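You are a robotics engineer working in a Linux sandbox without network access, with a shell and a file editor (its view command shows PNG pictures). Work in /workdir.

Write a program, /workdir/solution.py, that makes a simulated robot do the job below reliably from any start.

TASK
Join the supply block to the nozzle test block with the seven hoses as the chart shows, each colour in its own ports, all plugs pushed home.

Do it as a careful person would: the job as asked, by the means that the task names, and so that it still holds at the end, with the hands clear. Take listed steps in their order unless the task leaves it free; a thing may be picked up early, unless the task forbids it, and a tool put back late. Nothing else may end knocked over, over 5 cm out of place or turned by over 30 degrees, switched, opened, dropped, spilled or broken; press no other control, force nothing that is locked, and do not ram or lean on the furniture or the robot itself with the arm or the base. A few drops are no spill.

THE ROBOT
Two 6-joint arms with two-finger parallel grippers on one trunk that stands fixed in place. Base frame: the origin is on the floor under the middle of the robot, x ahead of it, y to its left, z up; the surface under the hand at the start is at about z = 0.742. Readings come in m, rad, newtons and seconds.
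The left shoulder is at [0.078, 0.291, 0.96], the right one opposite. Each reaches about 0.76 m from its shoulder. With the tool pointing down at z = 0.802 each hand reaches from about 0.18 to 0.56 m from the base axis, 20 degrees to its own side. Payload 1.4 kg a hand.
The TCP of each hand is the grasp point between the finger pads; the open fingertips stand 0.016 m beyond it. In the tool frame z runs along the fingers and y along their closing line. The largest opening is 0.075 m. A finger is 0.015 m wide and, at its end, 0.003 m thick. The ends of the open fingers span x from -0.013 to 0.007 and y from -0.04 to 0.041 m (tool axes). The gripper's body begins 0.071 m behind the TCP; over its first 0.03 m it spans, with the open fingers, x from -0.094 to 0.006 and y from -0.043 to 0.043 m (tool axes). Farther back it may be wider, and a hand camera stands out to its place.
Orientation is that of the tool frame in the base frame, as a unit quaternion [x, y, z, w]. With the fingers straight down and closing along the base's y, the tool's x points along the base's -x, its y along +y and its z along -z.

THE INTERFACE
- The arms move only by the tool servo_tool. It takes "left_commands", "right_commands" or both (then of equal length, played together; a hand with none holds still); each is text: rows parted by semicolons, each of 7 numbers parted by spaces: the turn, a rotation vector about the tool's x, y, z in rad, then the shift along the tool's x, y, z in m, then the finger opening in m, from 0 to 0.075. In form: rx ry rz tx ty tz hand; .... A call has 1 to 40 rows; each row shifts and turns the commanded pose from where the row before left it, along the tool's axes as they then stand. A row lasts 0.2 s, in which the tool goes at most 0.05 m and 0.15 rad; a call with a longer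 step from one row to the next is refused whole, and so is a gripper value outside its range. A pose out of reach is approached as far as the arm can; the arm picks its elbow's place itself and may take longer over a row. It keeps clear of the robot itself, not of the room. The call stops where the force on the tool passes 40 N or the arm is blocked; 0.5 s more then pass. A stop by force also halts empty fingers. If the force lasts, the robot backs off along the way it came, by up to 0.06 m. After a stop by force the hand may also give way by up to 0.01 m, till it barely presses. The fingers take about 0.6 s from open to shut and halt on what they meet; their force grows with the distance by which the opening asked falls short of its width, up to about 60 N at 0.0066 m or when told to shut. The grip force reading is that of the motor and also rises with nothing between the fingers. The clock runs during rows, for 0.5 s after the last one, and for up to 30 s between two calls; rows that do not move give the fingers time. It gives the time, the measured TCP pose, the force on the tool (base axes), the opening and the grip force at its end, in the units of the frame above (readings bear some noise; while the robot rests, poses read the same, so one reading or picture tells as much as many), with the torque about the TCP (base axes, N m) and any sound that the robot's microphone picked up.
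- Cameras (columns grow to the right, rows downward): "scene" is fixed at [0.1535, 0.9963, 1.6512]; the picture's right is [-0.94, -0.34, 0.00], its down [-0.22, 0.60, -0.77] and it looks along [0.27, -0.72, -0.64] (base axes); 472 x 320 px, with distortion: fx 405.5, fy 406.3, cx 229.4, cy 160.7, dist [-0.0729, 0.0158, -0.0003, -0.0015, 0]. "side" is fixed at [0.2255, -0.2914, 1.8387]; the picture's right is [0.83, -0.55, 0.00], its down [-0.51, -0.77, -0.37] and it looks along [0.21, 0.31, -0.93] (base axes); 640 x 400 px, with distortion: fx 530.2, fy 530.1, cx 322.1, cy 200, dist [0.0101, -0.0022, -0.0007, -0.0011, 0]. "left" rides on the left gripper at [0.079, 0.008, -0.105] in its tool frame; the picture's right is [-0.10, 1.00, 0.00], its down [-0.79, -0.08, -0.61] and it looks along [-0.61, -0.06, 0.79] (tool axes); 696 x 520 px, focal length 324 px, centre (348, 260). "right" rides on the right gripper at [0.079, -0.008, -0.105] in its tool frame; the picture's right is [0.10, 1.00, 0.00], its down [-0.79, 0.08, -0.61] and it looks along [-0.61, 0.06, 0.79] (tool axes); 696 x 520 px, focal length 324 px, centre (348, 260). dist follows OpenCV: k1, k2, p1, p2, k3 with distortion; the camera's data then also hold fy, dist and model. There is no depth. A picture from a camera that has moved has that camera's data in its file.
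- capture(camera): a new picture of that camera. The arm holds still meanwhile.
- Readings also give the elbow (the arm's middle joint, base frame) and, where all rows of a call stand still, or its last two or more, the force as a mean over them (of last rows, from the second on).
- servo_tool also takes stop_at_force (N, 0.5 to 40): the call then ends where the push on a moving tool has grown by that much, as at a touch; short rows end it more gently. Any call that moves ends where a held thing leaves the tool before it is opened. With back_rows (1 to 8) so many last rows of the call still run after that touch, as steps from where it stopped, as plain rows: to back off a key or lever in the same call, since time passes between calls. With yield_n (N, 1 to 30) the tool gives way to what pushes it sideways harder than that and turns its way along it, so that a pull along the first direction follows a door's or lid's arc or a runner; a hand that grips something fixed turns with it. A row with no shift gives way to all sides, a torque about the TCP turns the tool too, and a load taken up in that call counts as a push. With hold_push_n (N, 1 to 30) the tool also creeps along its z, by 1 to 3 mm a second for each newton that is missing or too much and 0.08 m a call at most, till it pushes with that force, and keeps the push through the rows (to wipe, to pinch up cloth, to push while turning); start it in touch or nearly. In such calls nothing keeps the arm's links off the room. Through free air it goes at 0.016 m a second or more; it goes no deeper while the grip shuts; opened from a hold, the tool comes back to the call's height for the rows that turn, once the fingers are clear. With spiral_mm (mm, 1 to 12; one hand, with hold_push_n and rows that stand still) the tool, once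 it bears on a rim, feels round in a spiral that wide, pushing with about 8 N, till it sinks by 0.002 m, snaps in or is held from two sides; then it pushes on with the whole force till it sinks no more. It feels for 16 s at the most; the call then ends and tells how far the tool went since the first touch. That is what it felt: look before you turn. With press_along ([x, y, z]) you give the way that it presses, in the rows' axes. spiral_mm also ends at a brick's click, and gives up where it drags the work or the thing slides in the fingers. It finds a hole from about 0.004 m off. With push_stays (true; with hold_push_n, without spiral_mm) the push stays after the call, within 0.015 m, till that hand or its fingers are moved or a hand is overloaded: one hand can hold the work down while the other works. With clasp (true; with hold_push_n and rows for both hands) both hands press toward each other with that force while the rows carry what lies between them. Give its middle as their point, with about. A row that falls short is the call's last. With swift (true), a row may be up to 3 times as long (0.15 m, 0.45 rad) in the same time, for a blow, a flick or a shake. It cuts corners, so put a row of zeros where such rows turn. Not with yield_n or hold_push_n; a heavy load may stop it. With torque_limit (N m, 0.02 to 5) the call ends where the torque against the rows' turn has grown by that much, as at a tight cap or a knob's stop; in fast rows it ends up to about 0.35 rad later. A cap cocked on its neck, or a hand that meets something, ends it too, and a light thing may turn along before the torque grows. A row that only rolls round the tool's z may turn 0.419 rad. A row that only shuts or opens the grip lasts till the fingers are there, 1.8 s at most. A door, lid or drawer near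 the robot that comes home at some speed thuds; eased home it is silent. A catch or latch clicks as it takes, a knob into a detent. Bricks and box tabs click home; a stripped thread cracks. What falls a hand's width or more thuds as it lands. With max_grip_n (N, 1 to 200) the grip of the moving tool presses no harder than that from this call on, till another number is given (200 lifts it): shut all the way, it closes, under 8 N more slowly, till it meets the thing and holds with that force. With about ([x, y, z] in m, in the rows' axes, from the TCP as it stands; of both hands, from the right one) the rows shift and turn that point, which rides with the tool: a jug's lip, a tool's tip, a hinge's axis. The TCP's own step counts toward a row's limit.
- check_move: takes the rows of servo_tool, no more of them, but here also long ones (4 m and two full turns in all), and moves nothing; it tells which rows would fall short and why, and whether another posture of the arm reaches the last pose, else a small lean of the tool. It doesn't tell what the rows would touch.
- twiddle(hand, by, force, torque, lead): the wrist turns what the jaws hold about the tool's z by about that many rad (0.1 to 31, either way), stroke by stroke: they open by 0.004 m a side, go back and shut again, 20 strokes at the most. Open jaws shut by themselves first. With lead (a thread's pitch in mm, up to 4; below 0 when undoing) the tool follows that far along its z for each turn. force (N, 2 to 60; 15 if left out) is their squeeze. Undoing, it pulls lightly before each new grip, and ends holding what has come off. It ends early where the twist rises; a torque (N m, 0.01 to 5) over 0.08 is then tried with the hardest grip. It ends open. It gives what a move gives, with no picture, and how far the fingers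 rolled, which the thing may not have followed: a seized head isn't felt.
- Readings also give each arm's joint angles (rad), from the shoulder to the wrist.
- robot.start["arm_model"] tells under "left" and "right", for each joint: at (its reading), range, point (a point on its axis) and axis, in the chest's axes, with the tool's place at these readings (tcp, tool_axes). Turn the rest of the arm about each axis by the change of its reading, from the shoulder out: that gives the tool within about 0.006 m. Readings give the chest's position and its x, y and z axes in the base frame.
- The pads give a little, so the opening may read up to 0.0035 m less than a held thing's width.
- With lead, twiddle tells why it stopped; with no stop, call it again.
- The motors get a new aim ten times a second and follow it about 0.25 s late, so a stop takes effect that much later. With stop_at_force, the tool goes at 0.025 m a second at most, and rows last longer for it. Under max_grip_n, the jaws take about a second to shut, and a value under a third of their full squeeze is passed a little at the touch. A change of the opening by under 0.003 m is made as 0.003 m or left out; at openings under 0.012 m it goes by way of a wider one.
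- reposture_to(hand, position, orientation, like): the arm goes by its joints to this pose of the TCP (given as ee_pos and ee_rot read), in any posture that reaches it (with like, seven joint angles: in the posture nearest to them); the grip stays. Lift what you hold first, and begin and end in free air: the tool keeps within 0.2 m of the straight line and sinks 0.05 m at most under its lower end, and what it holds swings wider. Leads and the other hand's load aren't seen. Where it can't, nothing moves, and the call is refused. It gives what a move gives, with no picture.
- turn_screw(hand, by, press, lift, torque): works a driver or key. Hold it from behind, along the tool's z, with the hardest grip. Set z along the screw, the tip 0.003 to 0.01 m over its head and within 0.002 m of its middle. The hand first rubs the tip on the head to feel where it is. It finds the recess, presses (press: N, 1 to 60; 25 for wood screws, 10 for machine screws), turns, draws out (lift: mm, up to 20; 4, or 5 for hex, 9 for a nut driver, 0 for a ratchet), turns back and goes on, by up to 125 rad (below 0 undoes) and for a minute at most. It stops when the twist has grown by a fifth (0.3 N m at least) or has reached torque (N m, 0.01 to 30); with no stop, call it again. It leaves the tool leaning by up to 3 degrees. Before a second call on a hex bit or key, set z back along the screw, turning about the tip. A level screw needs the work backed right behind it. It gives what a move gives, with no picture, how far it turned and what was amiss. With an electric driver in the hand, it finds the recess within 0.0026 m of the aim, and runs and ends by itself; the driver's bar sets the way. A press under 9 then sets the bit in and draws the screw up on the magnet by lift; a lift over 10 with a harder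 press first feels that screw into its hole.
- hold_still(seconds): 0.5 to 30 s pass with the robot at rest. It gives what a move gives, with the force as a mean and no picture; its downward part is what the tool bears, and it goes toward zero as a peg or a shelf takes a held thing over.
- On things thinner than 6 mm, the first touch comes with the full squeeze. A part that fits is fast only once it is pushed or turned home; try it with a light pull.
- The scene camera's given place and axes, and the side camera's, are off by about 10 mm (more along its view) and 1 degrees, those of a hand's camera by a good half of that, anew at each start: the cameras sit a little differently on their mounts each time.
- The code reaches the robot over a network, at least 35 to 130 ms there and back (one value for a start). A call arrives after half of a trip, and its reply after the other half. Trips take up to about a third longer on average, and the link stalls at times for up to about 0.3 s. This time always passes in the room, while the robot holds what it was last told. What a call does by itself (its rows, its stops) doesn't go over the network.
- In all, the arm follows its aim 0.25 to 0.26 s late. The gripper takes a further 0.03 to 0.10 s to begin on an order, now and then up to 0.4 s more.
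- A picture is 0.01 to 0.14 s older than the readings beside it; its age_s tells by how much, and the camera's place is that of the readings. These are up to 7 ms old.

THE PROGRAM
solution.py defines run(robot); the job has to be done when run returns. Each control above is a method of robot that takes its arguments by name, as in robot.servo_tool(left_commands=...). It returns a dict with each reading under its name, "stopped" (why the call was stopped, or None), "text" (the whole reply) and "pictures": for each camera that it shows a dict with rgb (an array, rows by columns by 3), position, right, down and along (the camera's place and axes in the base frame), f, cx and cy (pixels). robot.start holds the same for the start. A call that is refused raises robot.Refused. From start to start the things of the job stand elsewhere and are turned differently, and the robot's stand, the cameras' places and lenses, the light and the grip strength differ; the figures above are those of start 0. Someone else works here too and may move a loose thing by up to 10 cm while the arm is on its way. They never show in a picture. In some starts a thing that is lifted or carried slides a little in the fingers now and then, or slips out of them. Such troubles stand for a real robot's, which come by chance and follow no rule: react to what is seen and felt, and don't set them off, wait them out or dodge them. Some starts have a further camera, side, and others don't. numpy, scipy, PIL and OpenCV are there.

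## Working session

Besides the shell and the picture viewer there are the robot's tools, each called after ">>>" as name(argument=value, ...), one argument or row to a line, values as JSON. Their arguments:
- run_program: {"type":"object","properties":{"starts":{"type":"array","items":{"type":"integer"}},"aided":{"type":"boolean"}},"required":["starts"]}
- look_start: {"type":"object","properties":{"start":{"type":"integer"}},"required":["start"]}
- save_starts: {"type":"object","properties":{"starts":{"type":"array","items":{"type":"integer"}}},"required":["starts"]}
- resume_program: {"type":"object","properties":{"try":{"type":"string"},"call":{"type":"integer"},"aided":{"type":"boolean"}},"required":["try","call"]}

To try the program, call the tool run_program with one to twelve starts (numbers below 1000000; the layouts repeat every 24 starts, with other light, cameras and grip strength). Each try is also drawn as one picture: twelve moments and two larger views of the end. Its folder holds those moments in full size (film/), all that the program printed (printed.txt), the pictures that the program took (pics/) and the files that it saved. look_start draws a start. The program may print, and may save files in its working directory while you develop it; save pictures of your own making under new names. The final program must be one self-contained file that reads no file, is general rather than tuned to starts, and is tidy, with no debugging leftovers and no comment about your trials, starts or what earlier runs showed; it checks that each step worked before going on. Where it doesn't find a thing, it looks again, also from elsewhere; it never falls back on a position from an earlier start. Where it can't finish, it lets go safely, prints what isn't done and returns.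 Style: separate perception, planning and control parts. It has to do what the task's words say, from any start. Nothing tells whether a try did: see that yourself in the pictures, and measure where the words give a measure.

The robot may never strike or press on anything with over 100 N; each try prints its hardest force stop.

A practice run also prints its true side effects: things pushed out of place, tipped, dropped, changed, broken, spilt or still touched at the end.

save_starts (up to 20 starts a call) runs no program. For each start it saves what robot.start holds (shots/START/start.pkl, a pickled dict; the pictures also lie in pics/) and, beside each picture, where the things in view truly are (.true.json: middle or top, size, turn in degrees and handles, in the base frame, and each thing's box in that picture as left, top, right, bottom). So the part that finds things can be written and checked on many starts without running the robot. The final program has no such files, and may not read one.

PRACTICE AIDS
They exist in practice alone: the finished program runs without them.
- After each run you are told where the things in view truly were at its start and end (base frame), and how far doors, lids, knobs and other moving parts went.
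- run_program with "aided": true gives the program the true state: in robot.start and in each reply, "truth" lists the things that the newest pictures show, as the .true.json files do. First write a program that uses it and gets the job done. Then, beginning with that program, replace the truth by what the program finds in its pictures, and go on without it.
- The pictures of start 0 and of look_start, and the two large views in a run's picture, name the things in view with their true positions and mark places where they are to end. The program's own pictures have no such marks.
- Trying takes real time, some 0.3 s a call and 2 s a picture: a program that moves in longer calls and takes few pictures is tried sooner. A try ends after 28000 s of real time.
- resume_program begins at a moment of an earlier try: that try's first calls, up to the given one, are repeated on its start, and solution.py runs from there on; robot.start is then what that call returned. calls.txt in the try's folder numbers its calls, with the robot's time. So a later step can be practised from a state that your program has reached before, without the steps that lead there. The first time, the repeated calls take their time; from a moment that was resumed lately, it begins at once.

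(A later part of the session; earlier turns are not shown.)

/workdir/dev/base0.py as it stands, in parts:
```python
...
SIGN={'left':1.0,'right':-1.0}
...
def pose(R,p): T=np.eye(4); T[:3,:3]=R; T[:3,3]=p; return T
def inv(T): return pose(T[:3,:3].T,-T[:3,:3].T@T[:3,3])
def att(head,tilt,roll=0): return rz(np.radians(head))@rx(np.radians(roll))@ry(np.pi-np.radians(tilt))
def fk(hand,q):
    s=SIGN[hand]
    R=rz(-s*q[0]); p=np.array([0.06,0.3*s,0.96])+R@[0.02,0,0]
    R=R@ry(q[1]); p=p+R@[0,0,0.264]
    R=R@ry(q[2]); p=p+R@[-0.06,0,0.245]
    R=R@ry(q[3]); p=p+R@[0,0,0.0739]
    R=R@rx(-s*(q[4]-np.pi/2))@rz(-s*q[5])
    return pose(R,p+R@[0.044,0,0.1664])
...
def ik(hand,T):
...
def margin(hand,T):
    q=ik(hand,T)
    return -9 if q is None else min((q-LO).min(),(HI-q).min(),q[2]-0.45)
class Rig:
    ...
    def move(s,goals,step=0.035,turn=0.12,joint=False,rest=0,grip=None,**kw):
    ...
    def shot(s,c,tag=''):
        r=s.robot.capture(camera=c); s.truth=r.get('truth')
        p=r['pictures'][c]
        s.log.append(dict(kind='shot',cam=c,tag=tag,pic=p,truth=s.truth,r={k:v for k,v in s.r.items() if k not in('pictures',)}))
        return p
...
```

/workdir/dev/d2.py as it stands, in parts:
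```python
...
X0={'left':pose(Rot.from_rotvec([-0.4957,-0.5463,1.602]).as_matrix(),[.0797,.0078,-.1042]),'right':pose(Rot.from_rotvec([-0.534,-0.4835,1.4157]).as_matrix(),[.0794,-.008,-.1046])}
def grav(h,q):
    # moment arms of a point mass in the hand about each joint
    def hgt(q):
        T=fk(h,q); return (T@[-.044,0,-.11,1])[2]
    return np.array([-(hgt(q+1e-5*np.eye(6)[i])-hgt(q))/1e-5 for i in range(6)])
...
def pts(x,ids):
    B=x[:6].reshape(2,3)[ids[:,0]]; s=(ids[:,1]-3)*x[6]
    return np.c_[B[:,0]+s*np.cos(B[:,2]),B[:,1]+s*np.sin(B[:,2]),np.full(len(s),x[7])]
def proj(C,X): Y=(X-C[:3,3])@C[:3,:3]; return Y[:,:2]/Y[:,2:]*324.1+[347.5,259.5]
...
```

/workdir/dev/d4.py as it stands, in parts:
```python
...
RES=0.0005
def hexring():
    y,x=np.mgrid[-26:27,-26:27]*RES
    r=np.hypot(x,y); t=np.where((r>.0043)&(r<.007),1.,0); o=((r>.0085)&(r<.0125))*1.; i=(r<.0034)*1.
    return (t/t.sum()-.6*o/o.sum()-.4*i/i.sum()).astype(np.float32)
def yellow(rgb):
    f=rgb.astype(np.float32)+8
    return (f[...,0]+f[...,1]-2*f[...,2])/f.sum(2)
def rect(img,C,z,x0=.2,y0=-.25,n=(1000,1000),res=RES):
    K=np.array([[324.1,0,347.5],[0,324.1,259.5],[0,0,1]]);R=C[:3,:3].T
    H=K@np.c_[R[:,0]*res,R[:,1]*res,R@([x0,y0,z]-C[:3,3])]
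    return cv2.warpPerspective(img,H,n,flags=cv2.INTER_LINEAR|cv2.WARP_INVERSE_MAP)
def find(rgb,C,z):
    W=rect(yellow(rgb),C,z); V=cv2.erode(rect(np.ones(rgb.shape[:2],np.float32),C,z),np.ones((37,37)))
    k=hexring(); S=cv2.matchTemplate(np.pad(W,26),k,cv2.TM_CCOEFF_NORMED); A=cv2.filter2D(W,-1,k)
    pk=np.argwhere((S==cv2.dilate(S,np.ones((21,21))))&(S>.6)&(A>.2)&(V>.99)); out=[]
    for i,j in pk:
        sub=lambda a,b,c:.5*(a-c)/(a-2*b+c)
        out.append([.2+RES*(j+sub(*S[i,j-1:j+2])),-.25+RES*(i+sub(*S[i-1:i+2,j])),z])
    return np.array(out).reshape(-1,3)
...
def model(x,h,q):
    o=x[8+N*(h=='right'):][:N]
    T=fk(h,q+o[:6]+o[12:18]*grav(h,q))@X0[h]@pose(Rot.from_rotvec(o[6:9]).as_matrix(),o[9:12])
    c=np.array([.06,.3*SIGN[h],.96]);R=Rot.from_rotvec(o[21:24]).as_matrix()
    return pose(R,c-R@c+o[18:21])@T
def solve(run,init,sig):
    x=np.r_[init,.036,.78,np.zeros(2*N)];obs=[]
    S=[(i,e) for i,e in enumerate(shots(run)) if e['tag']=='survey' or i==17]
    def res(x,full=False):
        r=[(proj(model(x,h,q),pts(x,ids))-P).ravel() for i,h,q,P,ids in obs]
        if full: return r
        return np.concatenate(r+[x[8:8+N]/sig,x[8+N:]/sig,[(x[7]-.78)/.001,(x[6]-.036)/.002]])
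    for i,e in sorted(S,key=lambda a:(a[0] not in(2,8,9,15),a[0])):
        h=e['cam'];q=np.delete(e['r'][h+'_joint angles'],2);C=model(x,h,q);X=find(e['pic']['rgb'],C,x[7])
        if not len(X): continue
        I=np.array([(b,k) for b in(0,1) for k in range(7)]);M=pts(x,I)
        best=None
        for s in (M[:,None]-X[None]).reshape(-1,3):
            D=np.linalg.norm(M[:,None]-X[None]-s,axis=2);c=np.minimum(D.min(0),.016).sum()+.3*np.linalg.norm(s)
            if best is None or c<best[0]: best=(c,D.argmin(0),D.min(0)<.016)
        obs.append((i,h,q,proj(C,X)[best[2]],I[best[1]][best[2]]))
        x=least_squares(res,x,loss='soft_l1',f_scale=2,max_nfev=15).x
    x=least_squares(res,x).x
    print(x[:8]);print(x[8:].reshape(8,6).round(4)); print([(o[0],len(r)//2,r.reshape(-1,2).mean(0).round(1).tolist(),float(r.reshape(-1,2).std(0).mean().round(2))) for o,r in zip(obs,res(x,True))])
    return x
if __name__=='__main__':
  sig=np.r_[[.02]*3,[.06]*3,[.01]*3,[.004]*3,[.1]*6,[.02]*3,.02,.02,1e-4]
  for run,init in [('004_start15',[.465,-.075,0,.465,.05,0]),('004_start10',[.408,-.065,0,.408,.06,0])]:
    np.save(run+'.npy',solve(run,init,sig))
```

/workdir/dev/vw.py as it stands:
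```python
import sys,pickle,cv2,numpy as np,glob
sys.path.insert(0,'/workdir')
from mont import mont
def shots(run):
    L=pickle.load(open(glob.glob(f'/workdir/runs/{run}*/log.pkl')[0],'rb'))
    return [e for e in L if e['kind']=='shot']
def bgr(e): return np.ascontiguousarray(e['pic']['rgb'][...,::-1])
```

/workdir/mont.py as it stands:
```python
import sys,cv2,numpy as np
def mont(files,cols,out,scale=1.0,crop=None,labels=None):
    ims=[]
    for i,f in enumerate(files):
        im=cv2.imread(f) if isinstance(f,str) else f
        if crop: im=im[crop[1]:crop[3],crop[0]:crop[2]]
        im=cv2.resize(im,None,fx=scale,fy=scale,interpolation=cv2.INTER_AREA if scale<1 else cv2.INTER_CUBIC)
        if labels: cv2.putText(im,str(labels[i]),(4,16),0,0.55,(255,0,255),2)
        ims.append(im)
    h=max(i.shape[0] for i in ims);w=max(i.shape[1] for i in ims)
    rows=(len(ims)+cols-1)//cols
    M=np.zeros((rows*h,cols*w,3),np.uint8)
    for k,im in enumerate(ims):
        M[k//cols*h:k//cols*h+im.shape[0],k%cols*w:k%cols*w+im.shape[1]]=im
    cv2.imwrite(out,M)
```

```bash
cd /workdir/dev; python3 -c "
from d4 import *
x=np.load('004_start10.npy');S=shots('004_start10')
e=S[8];h=e['cam'];q=np.delete(e['r'][h+'_joint angles'],2);C=model(x,h,q)
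W=rect(yellow(e['pic']['rgb']),C,.78)
yy,xx=np.mgrid[:1000,:1000]*RES
for b in (0,1):
  p=pts(x,np.array([[b,2]]))[0];r=np.hypot(xx+.2-p[0],yy-.25-p[1])*1000
  print([round(float(W[(r>=a)&(r<a+.5)].mean()),2) for a in np.arange(0,10,.5)])
a=rect(bgr(e),C,.78,x0=.25,y0=-.15,n=(760,600))
e=S[2];h=e['cam'];q=np.delete(e['r'][h+'_joint angles'],2);C=model(x,h,q)
b=rect(bgr(e),C,.747,x0=.22,y0=0,n=(760,600))
for im in a,b:
  im[::100]=(255,0,255);im[:,::100]=(255,0,255)
mont([a,b],2,'../v/a.png')
"
```

```text
[0.01, 0.0, 0.0, -0.01, -0.0, 0.02, 0.07, 0.14, 0.23, 0.29, 0.36, 0.39, 0.43, 0.45, 0.44, 0.41, 0.38, 0.29, 0.19, 0.1]
[0.02, 0.01, 0.01, 0.01, -0.0, -0.01, -0.01, 0.01, 0.07, 0.18, 0.35, 0.45, 0.49, 0.49, 0.46, 0.38, 0.25, 0.12, 0.04, 0.01]
```

View /workdir/v/a.png

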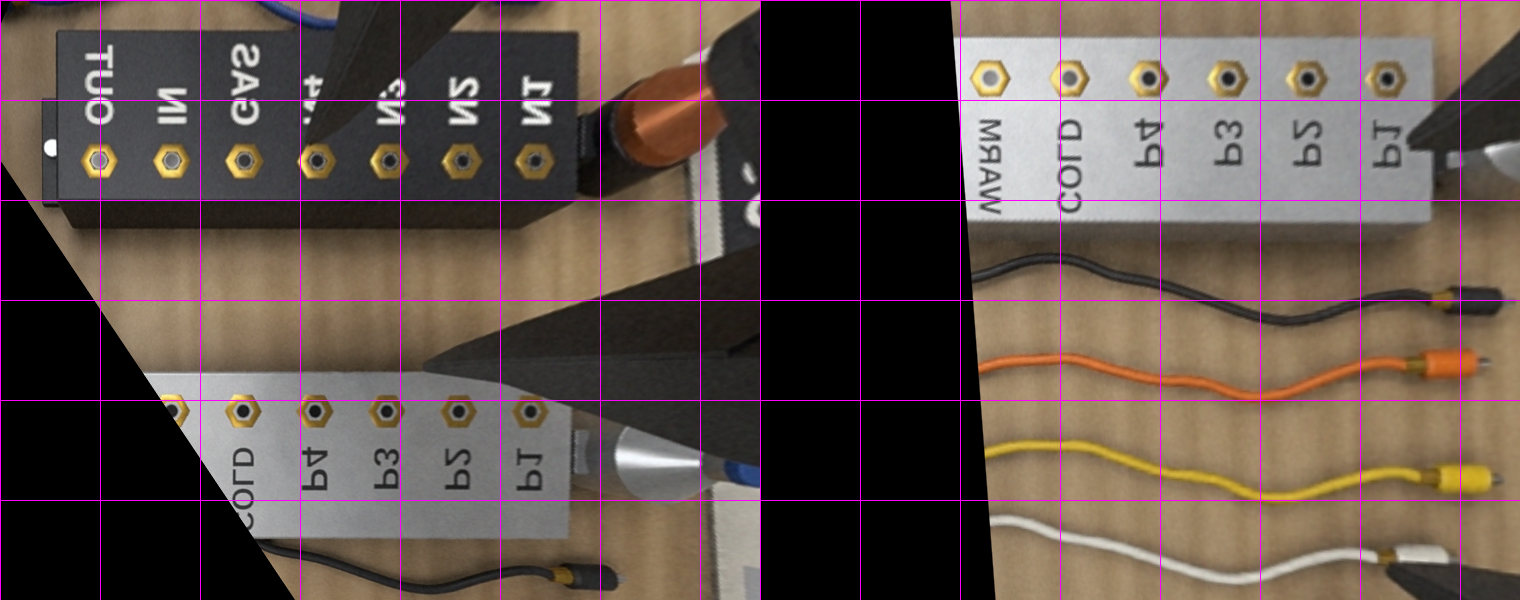

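```bash
cd /workdir/dev; python3 - <<'E'
s=open('d4.py').read()
s=s.replace("(r>.0043)&(r<.007)","(r>.0048)&(r<.0082)").replace("(r>.0085)&(r<.0125)","(r>.0088)&(r<.0125)").replace("r<.0034","r<.0042").replace("(S>.6)&(A>.2)","(S>.65)&(A>.15)")
s=s.replace("N=24\n","N=24\nimport functools,d2\n_g=functools.lru_cache(None)(lambda h,q:d2.grav(h,np.array(q)))\ndef grav(h,q): return _g(h,tuple(q))\n")
s=s.replace("np.ones((37,37))","np.ones((45,45))").replace("(x[7]-.78)/.001","(x[7]-.78)/.02")
s=s.replace("x[8+N:]/sig,[","x[8+N:]/sig,*[((model(x,h,QR[h])@inv(X0[h]@pose(Rot.from_rotvec(x[8+N*(h=='right'):][6:9]).as_matrix(),x[8+N*(h=='right'):][9:12])))[:3,3]-fk(h,QR[h])[:3,3])/.003 for h in SIGN],[")
s=s.replace("def solve","QR={h:ik(h,pose(att(0,0),(.33,.25*SIGN[h],.77))) for h in SIGN}\ndef solve")
open('d4.py','w').write(s)
E
export OMP_NUM_THREADS=1; time python3 d4.py
```

```text
[  1.7512  -2.6694 -10.21     0.3299   0.0307   0.1829   0.026    0.8886]
[[ 0.0782 -0.0332  0.0253  0.3289  0.0916  0.2049]
 [ 0.0689 -0.0748 -0.0122 -0.0546 -0.0095 -0.0395]
 [-0.     -0.4252  0.0019  0.1345  0.1844 -0.    ]
 [ 0.0509 -0.0016 -0.0675  0.0198 -0.0748 -0.    ]
 [ 0.0886 -0.0158  0.0079  0.1001 -0.1494 -0.0419]
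 [-0.0001  0.0086 -0.0076  0.0139 -0.0126 -0.0044]
 [ 0.     -0.4053  0.106  -0.0033 -0.0011 -0.    ]
 [ 0.0194 -0.038  -0.0384 -0.0292 -0.0113  0.    ]]
[(2, 5, [0.0, -0.0], 0.73), (8, 7, [0.1, -0.2], 0.86), (9, 4, [0.4, -0.3], 2.45), (15, 3, [-0.2, 0.0], 1.55), (3, 3, [-1.3, 0.3], 0.69), (4, 7, [0.2, -0.2], 1.59)]
[ 0.4073 -0.0685 -0.0049  0.4075  0.0573  0.0003  0.0364  0.7737]
[[ 0.0013 -0.0052 -0.0021 -0.0075 -0.0302  0.0197]
 [ 0.0089  0.0091  0.0046  0.002   0.0049 -0.0056]
 [ 0.      0.0322  0.0535  0.1024  0.1426 -0.    ]
 [-0.0008  0.0077 -0.0031 -0.0076 -0.022  -0.    ]
 [ 0.0124 -0.0091  0.0037 -0.0284  0.027  -0.0071]
 [ 0.0026  0.0035  0.0026 -0.0005  0.0013  0.0022]
 [ 0.      0.0414  0.0819  0.0138  0.0187 -0.    ]
 [-0.0037 -0.0019 -0.0038  0.0156 -0.0245  0.    ]]
[(2, 8, [-0.4, 0.1], 0.37), (8, 11, [-0.1, 0.2], 0.31), (9, 6, [-0.0, 0.0], 0.18), (15, 12, [-0.0, -0.0], 0.33), (3, 5, [0.8, -0.4], 0.42), (4, 7, [0.1, -0.1], 0.4), (5, 5, [-0.9, -0.1], 0.82), (6, 1, [0.6, 1.7], 0.0), (7, 2, [-0.4, -1.9], 0.15), (10, 4, [0.1, 0.2], 0.19), (11, 7, [-0.2, -0.2], 0.31), (12, 5, [0.5, 0.2], 0.66), (14, 1, [-0.6, -0.4], 0.0), (17, 8, [0.8, 0.4], 0.18)]
real	0m17.227s
user	0m16.878s
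sys	0m0.591s
```

```bash
cd /workdir/dev; python3 - <<'E'
s=open('d4.py').read()
s=s.replace("np.zeros(2*N)];obs=[]","np.zeros(2*N)];obs=[];x[7]=.774\n    if '15' in run: x[8:14]=[.0125,0,0,.0867,.041,-.037];x[26:29]=[.018,-.005,-.005]")
s=s.replace("[.465,-.075,0,.465,.05,0]","[.475,-.075,0,.475,.05,0]").replace("(x[6]-.036)/.002","(x[6]-.036)/.00002")
open('d4.py','w').write(s)
E
export OMP_NUM_THREADS=1; time python3 d4.py
```

```text
[ 0.4577 -0.0666  0.0124  0.4559  0.0579  0.0165  0.036   0.7714]
[[ 0.012   0.0367  0.0072  0.0794  0.0212 -0.0536]
 [ 0.0109  0.0131  0.0089  0.0055 -0.0039 -0.0094]
 [-0.      0.0162 -0.1593  0.5944  0.3594  0.    ]
 [ 0.0114 -0.0017 -0.0032  0.0006 -0.0353 -0.    ]
 [ 0.0202  0.0263  0.0332  0.0539 -0.0084 -0.0092]
 [ 0.0075  0.0056  0.0042 -0.0027 -0.0011  0.0079]
 [-0.      0.0222 -0.1451  0.4253  0.2917  0.    ]
 [ 0.016  -0.0087 -0.0054  0.0128 -0.0349  0.    ]]
[(2, 6, [0.2, 0.2], 0.13), (8, 9, [0.4, 0.4], 0.47), (9, 5, [-0.3, 0.9], 0.24), (15, 9, [-0.3, 0.8], 0.41), (3, 7, [-0.1, -0.7], 0.46), (4, 7, [0.4, -0.8], 0.21), (5, 6, [-1.4, 0.3], 0.68), (6, 5, [1.2, 1.5], 0.78), (7, 5, [-0.7, -1.9], 1.54), (10, 8, [-0.2, -0.7], 0.32), (11, 7, [-0.6, -1.3], 0.36), (12, 9, [1.3, 0.4], 0.51), (13, 3, [-1.5, 3.0], 0.65), (14, 5, [0.0, -1.8], 1.22), (17, 9, [0.3, 0.7], 0.26)]
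[ 0.4067 -0.068  -0.0045  0.407   0.0567 -0.0003  0.036   0.7755]
[[ 0.0027 -0.0082  0.0008 -0.0032 -0.0322  0.0212]
 [ 0.0111  0.0124  0.0069  0.0014  0.0061 -0.0048]
 [-0.      0.0537  0.0371  0.1304  0.1546 -0.    ]
 [-0.0006  0.0077 -0.0046 -0.0122 -0.0303 -0.    ]
 [ 0.0137 -0.0138  0.0039 -0.0247  0.0277 -0.0057]
 [ 0.0049  0.0019  0.0021 -0.0005  0.0028  0.0027]
 [ 0.      0.0664  0.0791  0.014   0.0328  0.    ]
 [-0.004  -0.0018 -0.0062  0.0224 -0.0328  0.    ]]
[(2, 8, [-0.4, 0.1], 0.15), (8, 10, [-0.0, 0.2], 0.33), (9, 7, [0.0, -0.0], 0.21), (15, 12, [-0.1, 0.0], 0.39), (3, 5, [0.6, -0.3], 0.47), (4, 7, [0.1, -0.3], 0.36), (5, 5, [-0.9, 0.1], 0.76), (6, 1, [0.8, 1.8], 0.0), (7, 2, [-0.2, -2.1], 0.19), (10, 4, [0.2, 0.2], 0.24), (11, 7, [-0.2, -0.3], 0.24), (12, 5, [0.5, 0.3], 0.7), (14, 1, [-0.8, -0.6], 0.0), (17, 8, [0.6, 0.3], 0.21)]
real	0m23.334s
user	0m22.912s
sys	0m0.587s
```

```bash
cd /workdir/dev; sed -i 's/^    return x$/    pickle.dump((x,obs),open(run+".pkl","wb"));return x/' d4.py; export OMP_NUM_THREADS=1; python3 d4.py >/dev/null; cat > d5.py <<'E'
from d4 import *
for run in ['004_start15','004_start10']:
  x0,obs=pickle.load(open(run+'.pkl','rb'))
  obs=[o for o in obs if min((o[4][:,0]==0).sum(),(o[4][:,0]==1).sum())>=2]
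  C0=[model(x0,o[1],o[2]) for o in obs]
  for free in ([0,0,0,0],[1,0,0,0],[1,1,1,0],[1,1,1,1]):
    def res(y):
        x=x0.copy();x[3:6]+=y[:3];r=[]
        for n,(i,h,q,P,ids) in enumerate(obs):
            k=y[3+4*(h=='right'):][:4]*free;d=y[11+6*n:][:6];C=C0[n]@pose(Rot.from_rotvec(d[:3]).as_matrix(),d[3:])
            Y=(pts(x,ids)-C[:3,3])@C[:3,:3];u=Y[:,:2]/Y[:,2:]
            r.append((u*(1+k[3]*(u*u).sum(1)[:,None])*(324.1+k[0])+[347.5+k[1],259.5+k[2]]-P).ravel())
        return np.concatenate(r)
    s=least_squares(res,np.zeros(11+6*len(obs)));print(run,len(obs),s.fun.std().round(3),s.x[3:11]*np.tile(free,2))
    if not any(free):
      for n,o in enumerate(obs):
        d=s.x[11+6*n:][:6];C=C0[n]@pose(Rot.from_rotvec(d[:3]).as_matrix(),d[3:]);T=C@inv(X0[o[1]]);F=fk(o[1],o[2])
        print('  ',o[0],o[1],o[2].round(2),np.degrees(Rot.from_matrix(F[:3,:3].T@T[:3,:3]).as_rotvec()).round(1),((T-F)[:3,3]*1000).round(1))
E
python3 d5.py
```

```text
004_start15 10 0.027 [ 0.  0.  0. -0.  0. -0. -0.  0.]
   8 left [0.7  1.01 0.75 1.37 1.58 0.18] [-3.7  3.8  3.8] [ 0.3 21.3  6.3]
   15 right [0.7  1.02 0.74 1.38 1.58 0.19] [ 0.1  3.8 -1.5] [  5.3 -10.8  -9. ]
   3 left [ 0.6   1.    0.66  1.14  1.54 -0.09] [-2.3  4.8  3.9] [-5.4 23.4 -1.3]
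   5 left [ 0.58  0.58  1.68  0.26  1.28 -0.38] [-0.8  5.3  3.1] [  2.2  21.4 -11.3]
   6 left [0.63 0.83 1.17 0.53 1.96 0.51] [-4.2  2.5  6. ] [-13.2  18.1  -8.6]
   7 left [0.6  0.83 1.   1.07 2.03 1.05] [-4.6 -0.3  6.3] [-18.2   8.5  -1.6]
   10 right [ 0.6   0.98  0.68  1.12  1.54 -0.09] [-1.2  4.2 -1.5] [  2.3  -7.3 -12.6]
   12 right [ 0.58  0.57  1.68  0.25  1.28 -0.38] [-2.5  4.  -0.5] [  1.8  -4.4 -14.7]
   14 right [0.6  0.83 0.98 1.08 2.03 1.06] [ 2.1  2.1 -3.5] [  2.5 -10.7 -10.1]
   17 left [0.42 0.7  1.08 1.36 1.57 0.42] [-4.   2.5  3.7] [-8.6 14.4  8.2]
004_start15 10 0.027 [-0.2437  0.     -0.     -0.      0.1792 -0.      0.     -0.    ]
004_start15 10 0.026 [ 0.0164 -0.0467  0.4635  0.     -0.1833  0.2057 -0.8484  0.    ]
004_start15 10 0.025 [-0.1168 -0.1904  0.4029  0.0004 -0.7051  0.0403 -1.013  -0.0009]
004_start10 5 0.029 [ 0. -0. -0. -0.  0.  0. -0. -0.]
   2 left [0.24 0.58 1.07 1.48 1.57 0.24] [ 0.8  0.4 -1. ] [-2.4  1.2  9.3]
   8 left [0.7  1.02 0.74 1.38 1.58 0.19] [ 0.3  0.7 -1. ] [-2.4  3.9  6.7]
   9 right [0.24 0.58 1.06 1.49 1.57 0.24] [ 1.  -1.4 -1. ] [-0.4  0.8 -1.2]
   15 right [0.7  1.01 0.76 1.37 1.57 0.18] [ 1.6 -1.2 -0.9] [ 0.2  2.3 -3.5]
   17 left [0.42 0.7  1.08 1.36 1.57 0.42] [ 0.4  0.7 -1.1] [-2.9  2.1  8.9]
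004_start10 5 0.026 [-0.7226  0.      0.      0.      1.1494 -0.      0.      0.    ]
004_start10 5 0.023 [12.484  -0.8639 11.1966 -0.     29.9212 -1.2316 23.8915  0.    ]
004_start10 5 0.023 [16.779  -0.9955 15.2624 -0.0011 41.2973 -1.7186 34.6398 -0.0003]
```

```bash
cd /workdir; cat > dev/e4.py <<'E'

def main(g):
    h='left'; rng=np.random.default_rng(1); t0=time.time(); print('begin',t0)
    X=pose(Rot.from_rotvec([-0.4957,-0.5463,1.602]).as_matrix(),[.0797,.0078,-.1042])
    g.move({'right':P(0,10,(.3,-.45,.98)),h:P(0,10,(.33,.25,.98))},joint=True)
    M=np.array([(.457+.036*k,y,.775) for y in(-.066,.058) for k in range(-3,4)])
    n=0
    while n<26:
        T=P(rng.uniform(-120,40),rng.uniform(-25,50),(rng.uniform(.25,.56),rng.uniform(-.1,.3),rng.uniform(.86,1.05)),rng.uniform(-25,25))
        if margin(h,T)<0.08: continue
        C=T@X;Y=(M-C[:3,3])@C[:3,:3];u=Y[:,:2]/Y[:,2:]*324+[348,260]
        ok=(Y[:,2]>0)&(u[:,0]>40)&(u[:,0]<650)&(u[:,1]>50)&(u[:,1]<250)
        if min(ok[:7].sum(),ok[7:].sum())<3 or C[2,3]<.87: continue
        qa,qb=ik(h,g.cmd[h]),ik(h,T)
        if abs(qa-qb).max()>1.2 or min(min((fk(h,qa+(qb-qa)*t)@[.09,0,-.12,1])[2],fk(h,qa+(qb-qa)*t)[2,3]-.02) for t in np.linspace(0,1,9))<.83: continue
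        g.move({h:T},joint=True,rest=2,step=.045,turn=.14); n+=1
        g.shot(h,'survey')
    print('end',time.time()-t0,g.r['t'])
E
cat dev/base0.py dev/e4.py > solution.py
```

```text
(no output)
```

>>> run_program(
  starts=[15,39,63,87],
)

```text
start 15: the program ran to its end; ended at 65 s after 53 calls; force stops 0; side effects: none; picture: runs/007_start15/film.png
truly, at the start (base frame, m): white hose middle [0.462, 0.285, 0.744]; white hose plug middle [0.314, 0.285, 0.747], turned 90.0 degrees; white hose plug middle [0.61, 0.285, 0.747], turned 90.0 degrees; yellow hose middle [0.45, 0.246, 0.744]; yellow hose plug middle [0.302, 0.243, 0.747], turned 91.0 degrees; yellow hose plug middle [0.598, 0.249, 0.747], turned 91.0 degrees; orange hose middle [0.455, 0.187, 0.744]; orange hose plug middle [0.307, 0.187, 0.747], turned 90.0 degrees; orange hose plug middle [0.603, 0.188, 0.747], turned 90.0 degrees; black hose middle [0.439, 0.152, 0.744]; black hose plug middle [0.29, 0.156, 0.747], turned 89.0 degrees; black hose plug middle [0.587, 0.149, 0.747], turned 89.0 degrees; blue hose middle [0.554, -0.184, 0.744]; blue hose plug middle [0.407, -0.16, 0.747], turned 81.0 degrees; blue hose plug middle [0.701, -0.204, 0.747], turned 84.0 degrees; red hose middle [0.487, -0.225, 0.744]
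truly, at the end (base frame, m): white hose middle [0.462, 0.285, 0.744]; white hose plug middle [0.314, 0.285, 0.747], turned 90.0 degrees; white hose plug middle [0.61, 0.285, 0.747], turned 90.0 degrees; yellow hose middle [0.45, 0.246, 0.744]; yellow hose plug middle [0.302, 0.243, 0.747], turned 91.0 degrees; yellow hose plug middle [0.598, 0.249, 0.747], turned 91.0 degrees; orange hose middle [0.455, 0.187, 0.744]; orange hose plug middle [0.307, 0.187, 0.747], turned 90.0 degrees; orange hose plug middle [0.603, 0.188, 0.747], turned 90.0 degrees; black hose middle [0.439, 0.152, 0.744]; black hose plug middle [0.29, 0.156, 0.747], turned 89.0 degrees; black hose plug middle [0.587, 0.149, 0.747], turned 89.0 degrees; blue hose middle [0.554, -0.184, 0.744]; blue hose plug middle [0.407, -0.16, 0.747], turned 81.0 degrees; blue hose plug middle [0.701, -0.204, 0.747], turned 84.0 degrees; red hose middle [0.487, -0.225, 0.744]

start 39: the program ran to its end; ended at 69 s after 53 calls; force stops 0; side effects: none; picture: runs/007_start39/film.png
truly, at the start (base frame, m): white hose middle [0.462, 0.285, 0.744]; white hose plug middle [0.314, 0.285, 0.747], turned 90.0 degrees; white hose plug middle [0.61, 0.285, 0.747], turned 90.0 degrees; yellow hose middle [0.45, 0.246, 0.744]; yellow hose plug middle [0.302, 0.243, 0.747], turned 91.0 degrees; yellow hose plug middle [0.598, 0.249, 0.747], turned 91.0 degrees; orange hose middle [0.455, 0.187, 0.744]; orange hose plug middle [0.307, 0.187, 0.747], turned 90.0 degrees; orange hose plug middle [0.603, 0.188, 0.747], turned 90.0 degrees; black hose middle [0.439, 0.152, 0.744]; black hose plug middle [0.29, 0.156, 0.747], turned 89.0 degrees; black hose plug middle [0.587, 0.149,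 0.747], turned 89.0 degrees; blue hose middle [0.554, -0.184, 0.744]; blue hose plug middle [0.407, -0.16, 0.747], turned 81.0 degrees; blue hose plug middle [0.701, -0.204, 0.747], turned 84.0 degrees; red hose middle [0.487, -0.225, 0.744]
truly, at the end (base frame, m): white hose middle [0.462, 0.285, 0.744]; white hose plug middle [0.314, 0.285, 0.747], turned 90.0 degrees; white hose plug middle [0.61, 0.285, 0.747], turned 90.0 degrees; yellow hose middle [0.45, 0.246, 0.744]; yellow hose plug middle [0.302, 0.243, 0.747], turned 91.0 degrees; yellow hose plug middle [0.598, 0.249, 0.747], turned 91.0 degrees; orange hose middle [0.455, 0.187, 0.744]; orange hose plug middle [0.307, 0.187, 0.747], turned 90.0 degrees; orange hose plug middle [0.603, 0.188, 0.747], turned 90.0 degrees; black hose middle [0.439, 0.152, 0.744]; black hose plug middle [0.29, 0.156, 0.747], turned 89.0 degrees; black hose plug middle [0.587, 0.149, 0.747], turned 89.0 degrees; blue hose middle [0.554, -0.184, 0.744]; blue hose plug middle [0.407, -0.16, 0.747], turned 81.0 degrees; blue hose plug middle [0.701, -0.204, 0.747], turned 84.0 degrees; red hose middle [0.487, -0.225, 0.744]

start 63: the program ran to its end; ended at 67 s after 53 calls; force stops 0; side effects: none; picture: runs/007_start63/film.png
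truly, at the start (base frame, m): white hose middle [0.462, 0.285, 0.744]; white hose plug middle [0.314, 0.285, 0.747], turned 90.0 degrees; white hose plug middle [0.61, 0.285, 0.747], turned 90.0 degrees; yellow hose middle [0.45, 0.246, 0.744]; yellow hose plug middle [0.302, 0.243, 0.747], turned 91.0 degrees; yellow hose plug middle [0.598, 0.249, 0.747], turned 91.0 degrees; orange hose middle [0.455, 0.187, 0.744]; orange hose plug middle [0.307, 0.187, 0.747], turned 90.0 degrees; orange hose plug middle [0.603, 0.188, 0.747], turned 90.0 degrees; black hose middle [0.439, 0.152, 0.744]; black hose plug middle [0.29, 0.156, 0.747], turned 89.0 degrees; black hose plug middle [0.587, 0.149, 0.747], turned 89.0 degrees; blue hose middle [0.554, -0.184, 0.744]; blue hose plug middle [0.407, -0.16, 0.747], turned 81.0 degrees; blue hose plug middle [0.701, -0.204, 0.747], turned 84.0 degrees; red hose middle [0.487, -0.225, 0.744]
truly, at the end (base frame, m): white hose middle [0.462, 0.285, 0.744]; white hose plug middle [0.314, 0.285, 0.747], turned 90.0 degrees; white hose plug middle [0.61, 0.285, 0.747], turned 90.0 degrees; yellow hose middle [0.45, 0.246, 0.744]; yellow hose plug middle [0.302, 0.243, 0.747], turned 91.0 degrees; yellow hose plug middle [0.598, 0.249, 0.747], turned 91.0 degrees; orange hose middle [0.455, 0.187, 0.744]; orange hose plug middle [0.307, 0.187, 0.747], turned 90.0 degrees; orange hose plug middle [0.603, 0.188, 0.747], turned 90.0 degrees; black hose middle [0.439, 0.152, 0.744]; black hose plug middle [0.29, 0.156, 0.747], turned 89.0 degrees; black hose plug middle [0.587, 0.149, 0.747], turned 89.0 degrees; blue hose middle [0.554, -0.184, 0.744]; blue hose plug middle [0.407, -0.16, 0.747], turned 81.0 degrees; blue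 hose plug middle [0.701, -0.204, 0.747], turned 84.0 degrees; red hose middle [0.487, -0.225, 0.744]

start 87: the program ran to its end; ended at 69 s after 53 calls; force stops 0; side effects: none; picture: runs/007_start87/film.png
truly, at the start (base frame, m): white hose middle [0.462, 0.285, 0.744]; white hose plug middle [0.314, 0.285, 0.747], turned 90.0 degrees; white hose plug middle [0.61, 0.285, 0.747], turned 90.0 degrees; yellow hose middle [0.45, 0.246, 0.744]; yellow hose plug middle [0.302, 0.243, 0.747], turned 91.0 degrees; yellow hose plug middle [0.598, 0.249, 0.747], turned 91.0 degrees; orange hose middle [0.455, 0.187, 0.744]; orange hose plug middle [0.307, 0.187, 0.747], turned 90.0 degrees; orange hose plug middle [0.603, 0.188, 0.747], turned 90.0 degrees; black hose middle [0.439, 0.152, 0.744]; black hose plug middle [0.29, 0.156, 0.747], turned 89.0 degrees; black hose plug middle [0.587, 0.149, 0.747], turned 89.0 degrees; blue hose middle [0.554, -0.184, 0.744]; blue hose plug middle [0.407, -0.16, 0.747], turned 81.0 degrees; blue hose plug middle [0.701, -0.204, 0.747], turned 84.0 degrees; red hose middle [0.487, -0.225, 0.744]
truly, at the end (base frame, m): white hose middle [0.462, 0.285, 0.744]; white hose plug middle [0.314, 0.285, 0.747], turned 90.0 degrees; white hose plug middle [0.61, 0.285, 0.747], turned 90.0 degrees; yellow hose middle [0.45, 0.246, 0.744]; yellow hose plug middle [0.302, 0.243, 0.747], turned 91.0 degrees; yellow hose plug middle [0.598, 0.249, 0.747], turned 91.0 degrees; orange hose middle [0.455, 0.187, 0.744]; orange hose plug middle [0.307, 0.187, 0.747], turned 90.0 degrees; orange hose plug middle [0.603, 0.188, 0.747], turned 90.0 degrees; black hose middle [0.439, 0.152, 0.744]; black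 hose plug middle [0.29, 0.156, 0.747], turned 89.0 degrees; black hose plug middle [0.587, 0.149, 0.747], turned 89.0 degrees; blue hose middle [0.554, -0.184, 0.744]; blue hose plug middle [0.407, -0.16, 0.747], turned 81.0 degrees; blue hose plug middle [0.701, -0.204, 0.747], turned 84.0 degrees; red hose middle [0.487, -0.225, 0.744]
```

```bash
cd /workdir; cat runs/007*/out.txt
```

```text
begin 1798104376.2099786
end 101.25119686126709 65.4
begin 1798104376.4007552
end 104.82064008712769 68.7
begin 1798104376.382044
end 102.11436152458191 67.1
begin 1798104376.2039974
end 103.01165962219238 69.2
```

```bash
cd /workdir/dev; cat > d6.py <<'E'
from d4 import *
h='left'
x0=np.load('004_start15.npy');x0[7]=.775
I=np.array([(b,k) for b in(0,1) for k in range(7)])
def pnp(C,M,P):
    f=lambda d:C@pose(Rot.from_rotvec(d[:3]).as_matrix(),d[3:])
    s=least_squares(lambda d:(proj(f(d),M)-P).ravel(),np.zeros(6));return f(s.x),s.fun.std()
out={}
for st in (15,39,63,87):
    obs=[];x=x0.copy()
    if st!=15: x[8:]=0
    for e in shots('007_start%d'%st):
        q=np.delete(e['r'][h+'_joint angles'],2);C=model(x,h,q);X=find(e['pic']['rgb'],C,x[7]);M=pts(x,I);P=proj(C,X)
        best=None
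        for s in (M[:,None]-X[None]).reshape(-1,3):
            D=np.linalg.norm(M[:,None]-X[None]-s,axis=2);c=np.minimum(D.min(0),.016).sum()+.3*np.linalg.norm(s)
            if best is None or c<best[0]: best=(c,D.argmin(0),D.min(0)<.016)
        if best is None: continue
        ids=I[best[1]][best[2]];P=P[best[2]]
        if min((ids[:,0]==0).sum(),(ids[:,0]==1).sum())<2: continue
        C,r=pnp(C,pts(x,ids),P)
        if r<.6: obs.append([q,C,ids,P])
    def res(y):
        z=x.copy();z[3:6]+=y[:3]
        return np.concatenate([(proj(o[1]@pose(Rot.from_rotvec(d[:3]).as_matrix(),d[3:]),pts(z,o[2]))-o[3]).ravel() for o,d in zip(obs,y[3:].reshape(-1,6))])
    s=least_squares(res,np.zeros(3+6*len(obs)))
    for o,d in zip(obs,s.x[3:].reshape(-1,6)): o[1]=o[1]@pose(Rot.from_rotvec(d[:3]).as_matrix(),d[3:])
    print(st,len(obs),s.fun.std(),x[3:6]+s.x[:3]);out[st]=obs
pickle.dump(out,open('poses.pkl','wb'))
E
cat > d7.py <<'E'
from d4 import *
h='left';out=pickle.load(open('poses.pkl','rb'))
for st,obs in out.items():
  Q=np.array([o[0] for o in obs]);Ct=np.array([o[1] for o in obs]);G=np.array([grav(h,q) for q in Q]);D=np.sign(np.diff(Q,axis=0,prepend=Q[:1]))
  names=dict(off=slice(0,6),cam=slice(6,12),base=slice(12,15),tilt=slice(15,18),sag=slice(18,24),dir=slice(24,30),gain=slice(30,36),scale=slice(36,37),sag2=slice(37,38))
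  for on in ('','sag','tilt','gain','scale','sag dir','sag dir gain','sag dir tilt','sag dir gain tilt scale'):
    u=np.zeros(38)
    for k in ['off','cam','base']+on.split(): u[names[k]]=1
    def res(x,full=False):
        x=x*u;r=[]
        for q,C,g,d in zip(Q,Ct,G,D):
            T=pose(Rot.from_rotvec(x[15:18]).as_matrix(),x[12:15])@pose(np.eye(3),[-.06,-.3,-.96])@fk(h,q+x[:6]+x[18:24]*g+x[24:30]*d+x[30:36]*(q-Q.mean(0)))@X0[h]@pose(Rot.from_rotvec(x[6:9]).as_matrix(),x[9:12]);T[:3,3]=T[:3,3]*(1+x[36])+[.06,.3,.96]
            r.append(np.r_[(T-C)[:3,3]*1000,Rot.from_matrix(T[:3,:3]@C[:3,:3].T).as_rotvec()*200])
        r=np.array(r)
        return r if full else np.r_[r.ravel(),x*2]
    x=least_squares(res,np.zeros(38),loss='cauchy',f_scale=2).x*u;r=res(x,True)
    print(st,on,(np.median(abs(r),0)*1.48).round(2),(abs(r).max(1)>10).sum())
    if on in('sag dir gain','sag dir'): print('     ',{k:x[names[k]].round(3).tolist() for k in ['off','cam','base']+on.split()})
E
export OMP_NUM_THREADS=1; python3 d6.py; python3 d7.py
```

```text
15 3 0.04858722153823482 [0.4561 0.0575 0.0125]Traceback (most recent call last):
  File "/workdir/dev/d6.py", line 26, in <module>
    s=least_squares(res,np.zeros(3+6*len(obs)))
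    return func(*args, **kwargs)
    vector_fun = VectorFunction(
        fun_wrapped,
    ...<6 lines>...
        workers=workers
    )
    self._update_fun()
    ~~~~~~~~~~~~~~~~^^
    self.f = self.fun_wrapped(xp_copy(self.x))
             ~~~~~~~~~~~~~~~~^^^^^^^^^^^^^^^^^
    return np.atleast_1d(self.fun(x))
                         ~~~~~~~~^^^
    return self.f(x, *self.args, **self.kwargs)
           ~~~~~~^^^^^^^^^^^^^^^^^^^^^^^^^^^^^^
  File "/workdir/dev/d6.py", line 25, in res
    return np.concatenate([(proj(o[1]@pose(Rot.from_rotvec(d[:3]).as_matrix(),d[3:]),pts(z,o[2]))-o[3]).ravel() for o,d in zip(obs,y[3:].reshape(-1,6))])
           ~~~~~~~~~~~~~~^^^^^^^^^^^^^^^^^^^^^^^^^^^^^^^^^^^^^^^^^^^^^^^^^^^^^^^^^^^^^^^^^^^^^^^^^^^^^^^^^^^^^^^^^^^^^^^^^^^^^^^^^^^^^^^^^^^^^^^^^^^^^^^^
ValueError: need at least one array to concatenate
Traceback (most recent call last):
  File "/workdir/dev/d7.py", line 2, in <module>
    h='left';out=pickle.load(open('poses.pkl','rb'))
                             ~~~~^^^^^^^^^^^^^^^^^^
FileNotFoundError: [Errno 2] No such file or directory: 'poses.pkl'
```

```bash
cd /workdir/dev; sed -i 's/^        if r<.6: obs/        print(len(ids),round(r,1),end="|")\n        if r<1.5: obs/' d6.py; sed -i 's/^        best=None/        best=None;print(len(X),end=",")/' d6.py; export OMP_NUM_THREADS=1; python3 d6.py 2>&1 | head -3 | cut -c1-600; python3 -c "
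from vw import *
S=shots('007_start15');U=shots('007_start39')
mont([bgr(e) for e in S[:4]+U[:4]],4,'../v/a.png',0.5)"
```

```text
0,7,4,7,12,12 0.2|5,8,8 0.1|7,7,7,2,0,6,5,7,6,7,7,4,7,4,7,14,14 0.2|1,3,7,15 3 0.04858722153823482 [0.4561 0.0575 0.0125]
0,0,0,7,7,0,5,6,0,7,0,0,1,2,2,5,7,6,0,7,0,0,7,0,0,0,Traceback (most recent call last):
  File "/workdir/dev/d6.py", line 27, in <module>
```

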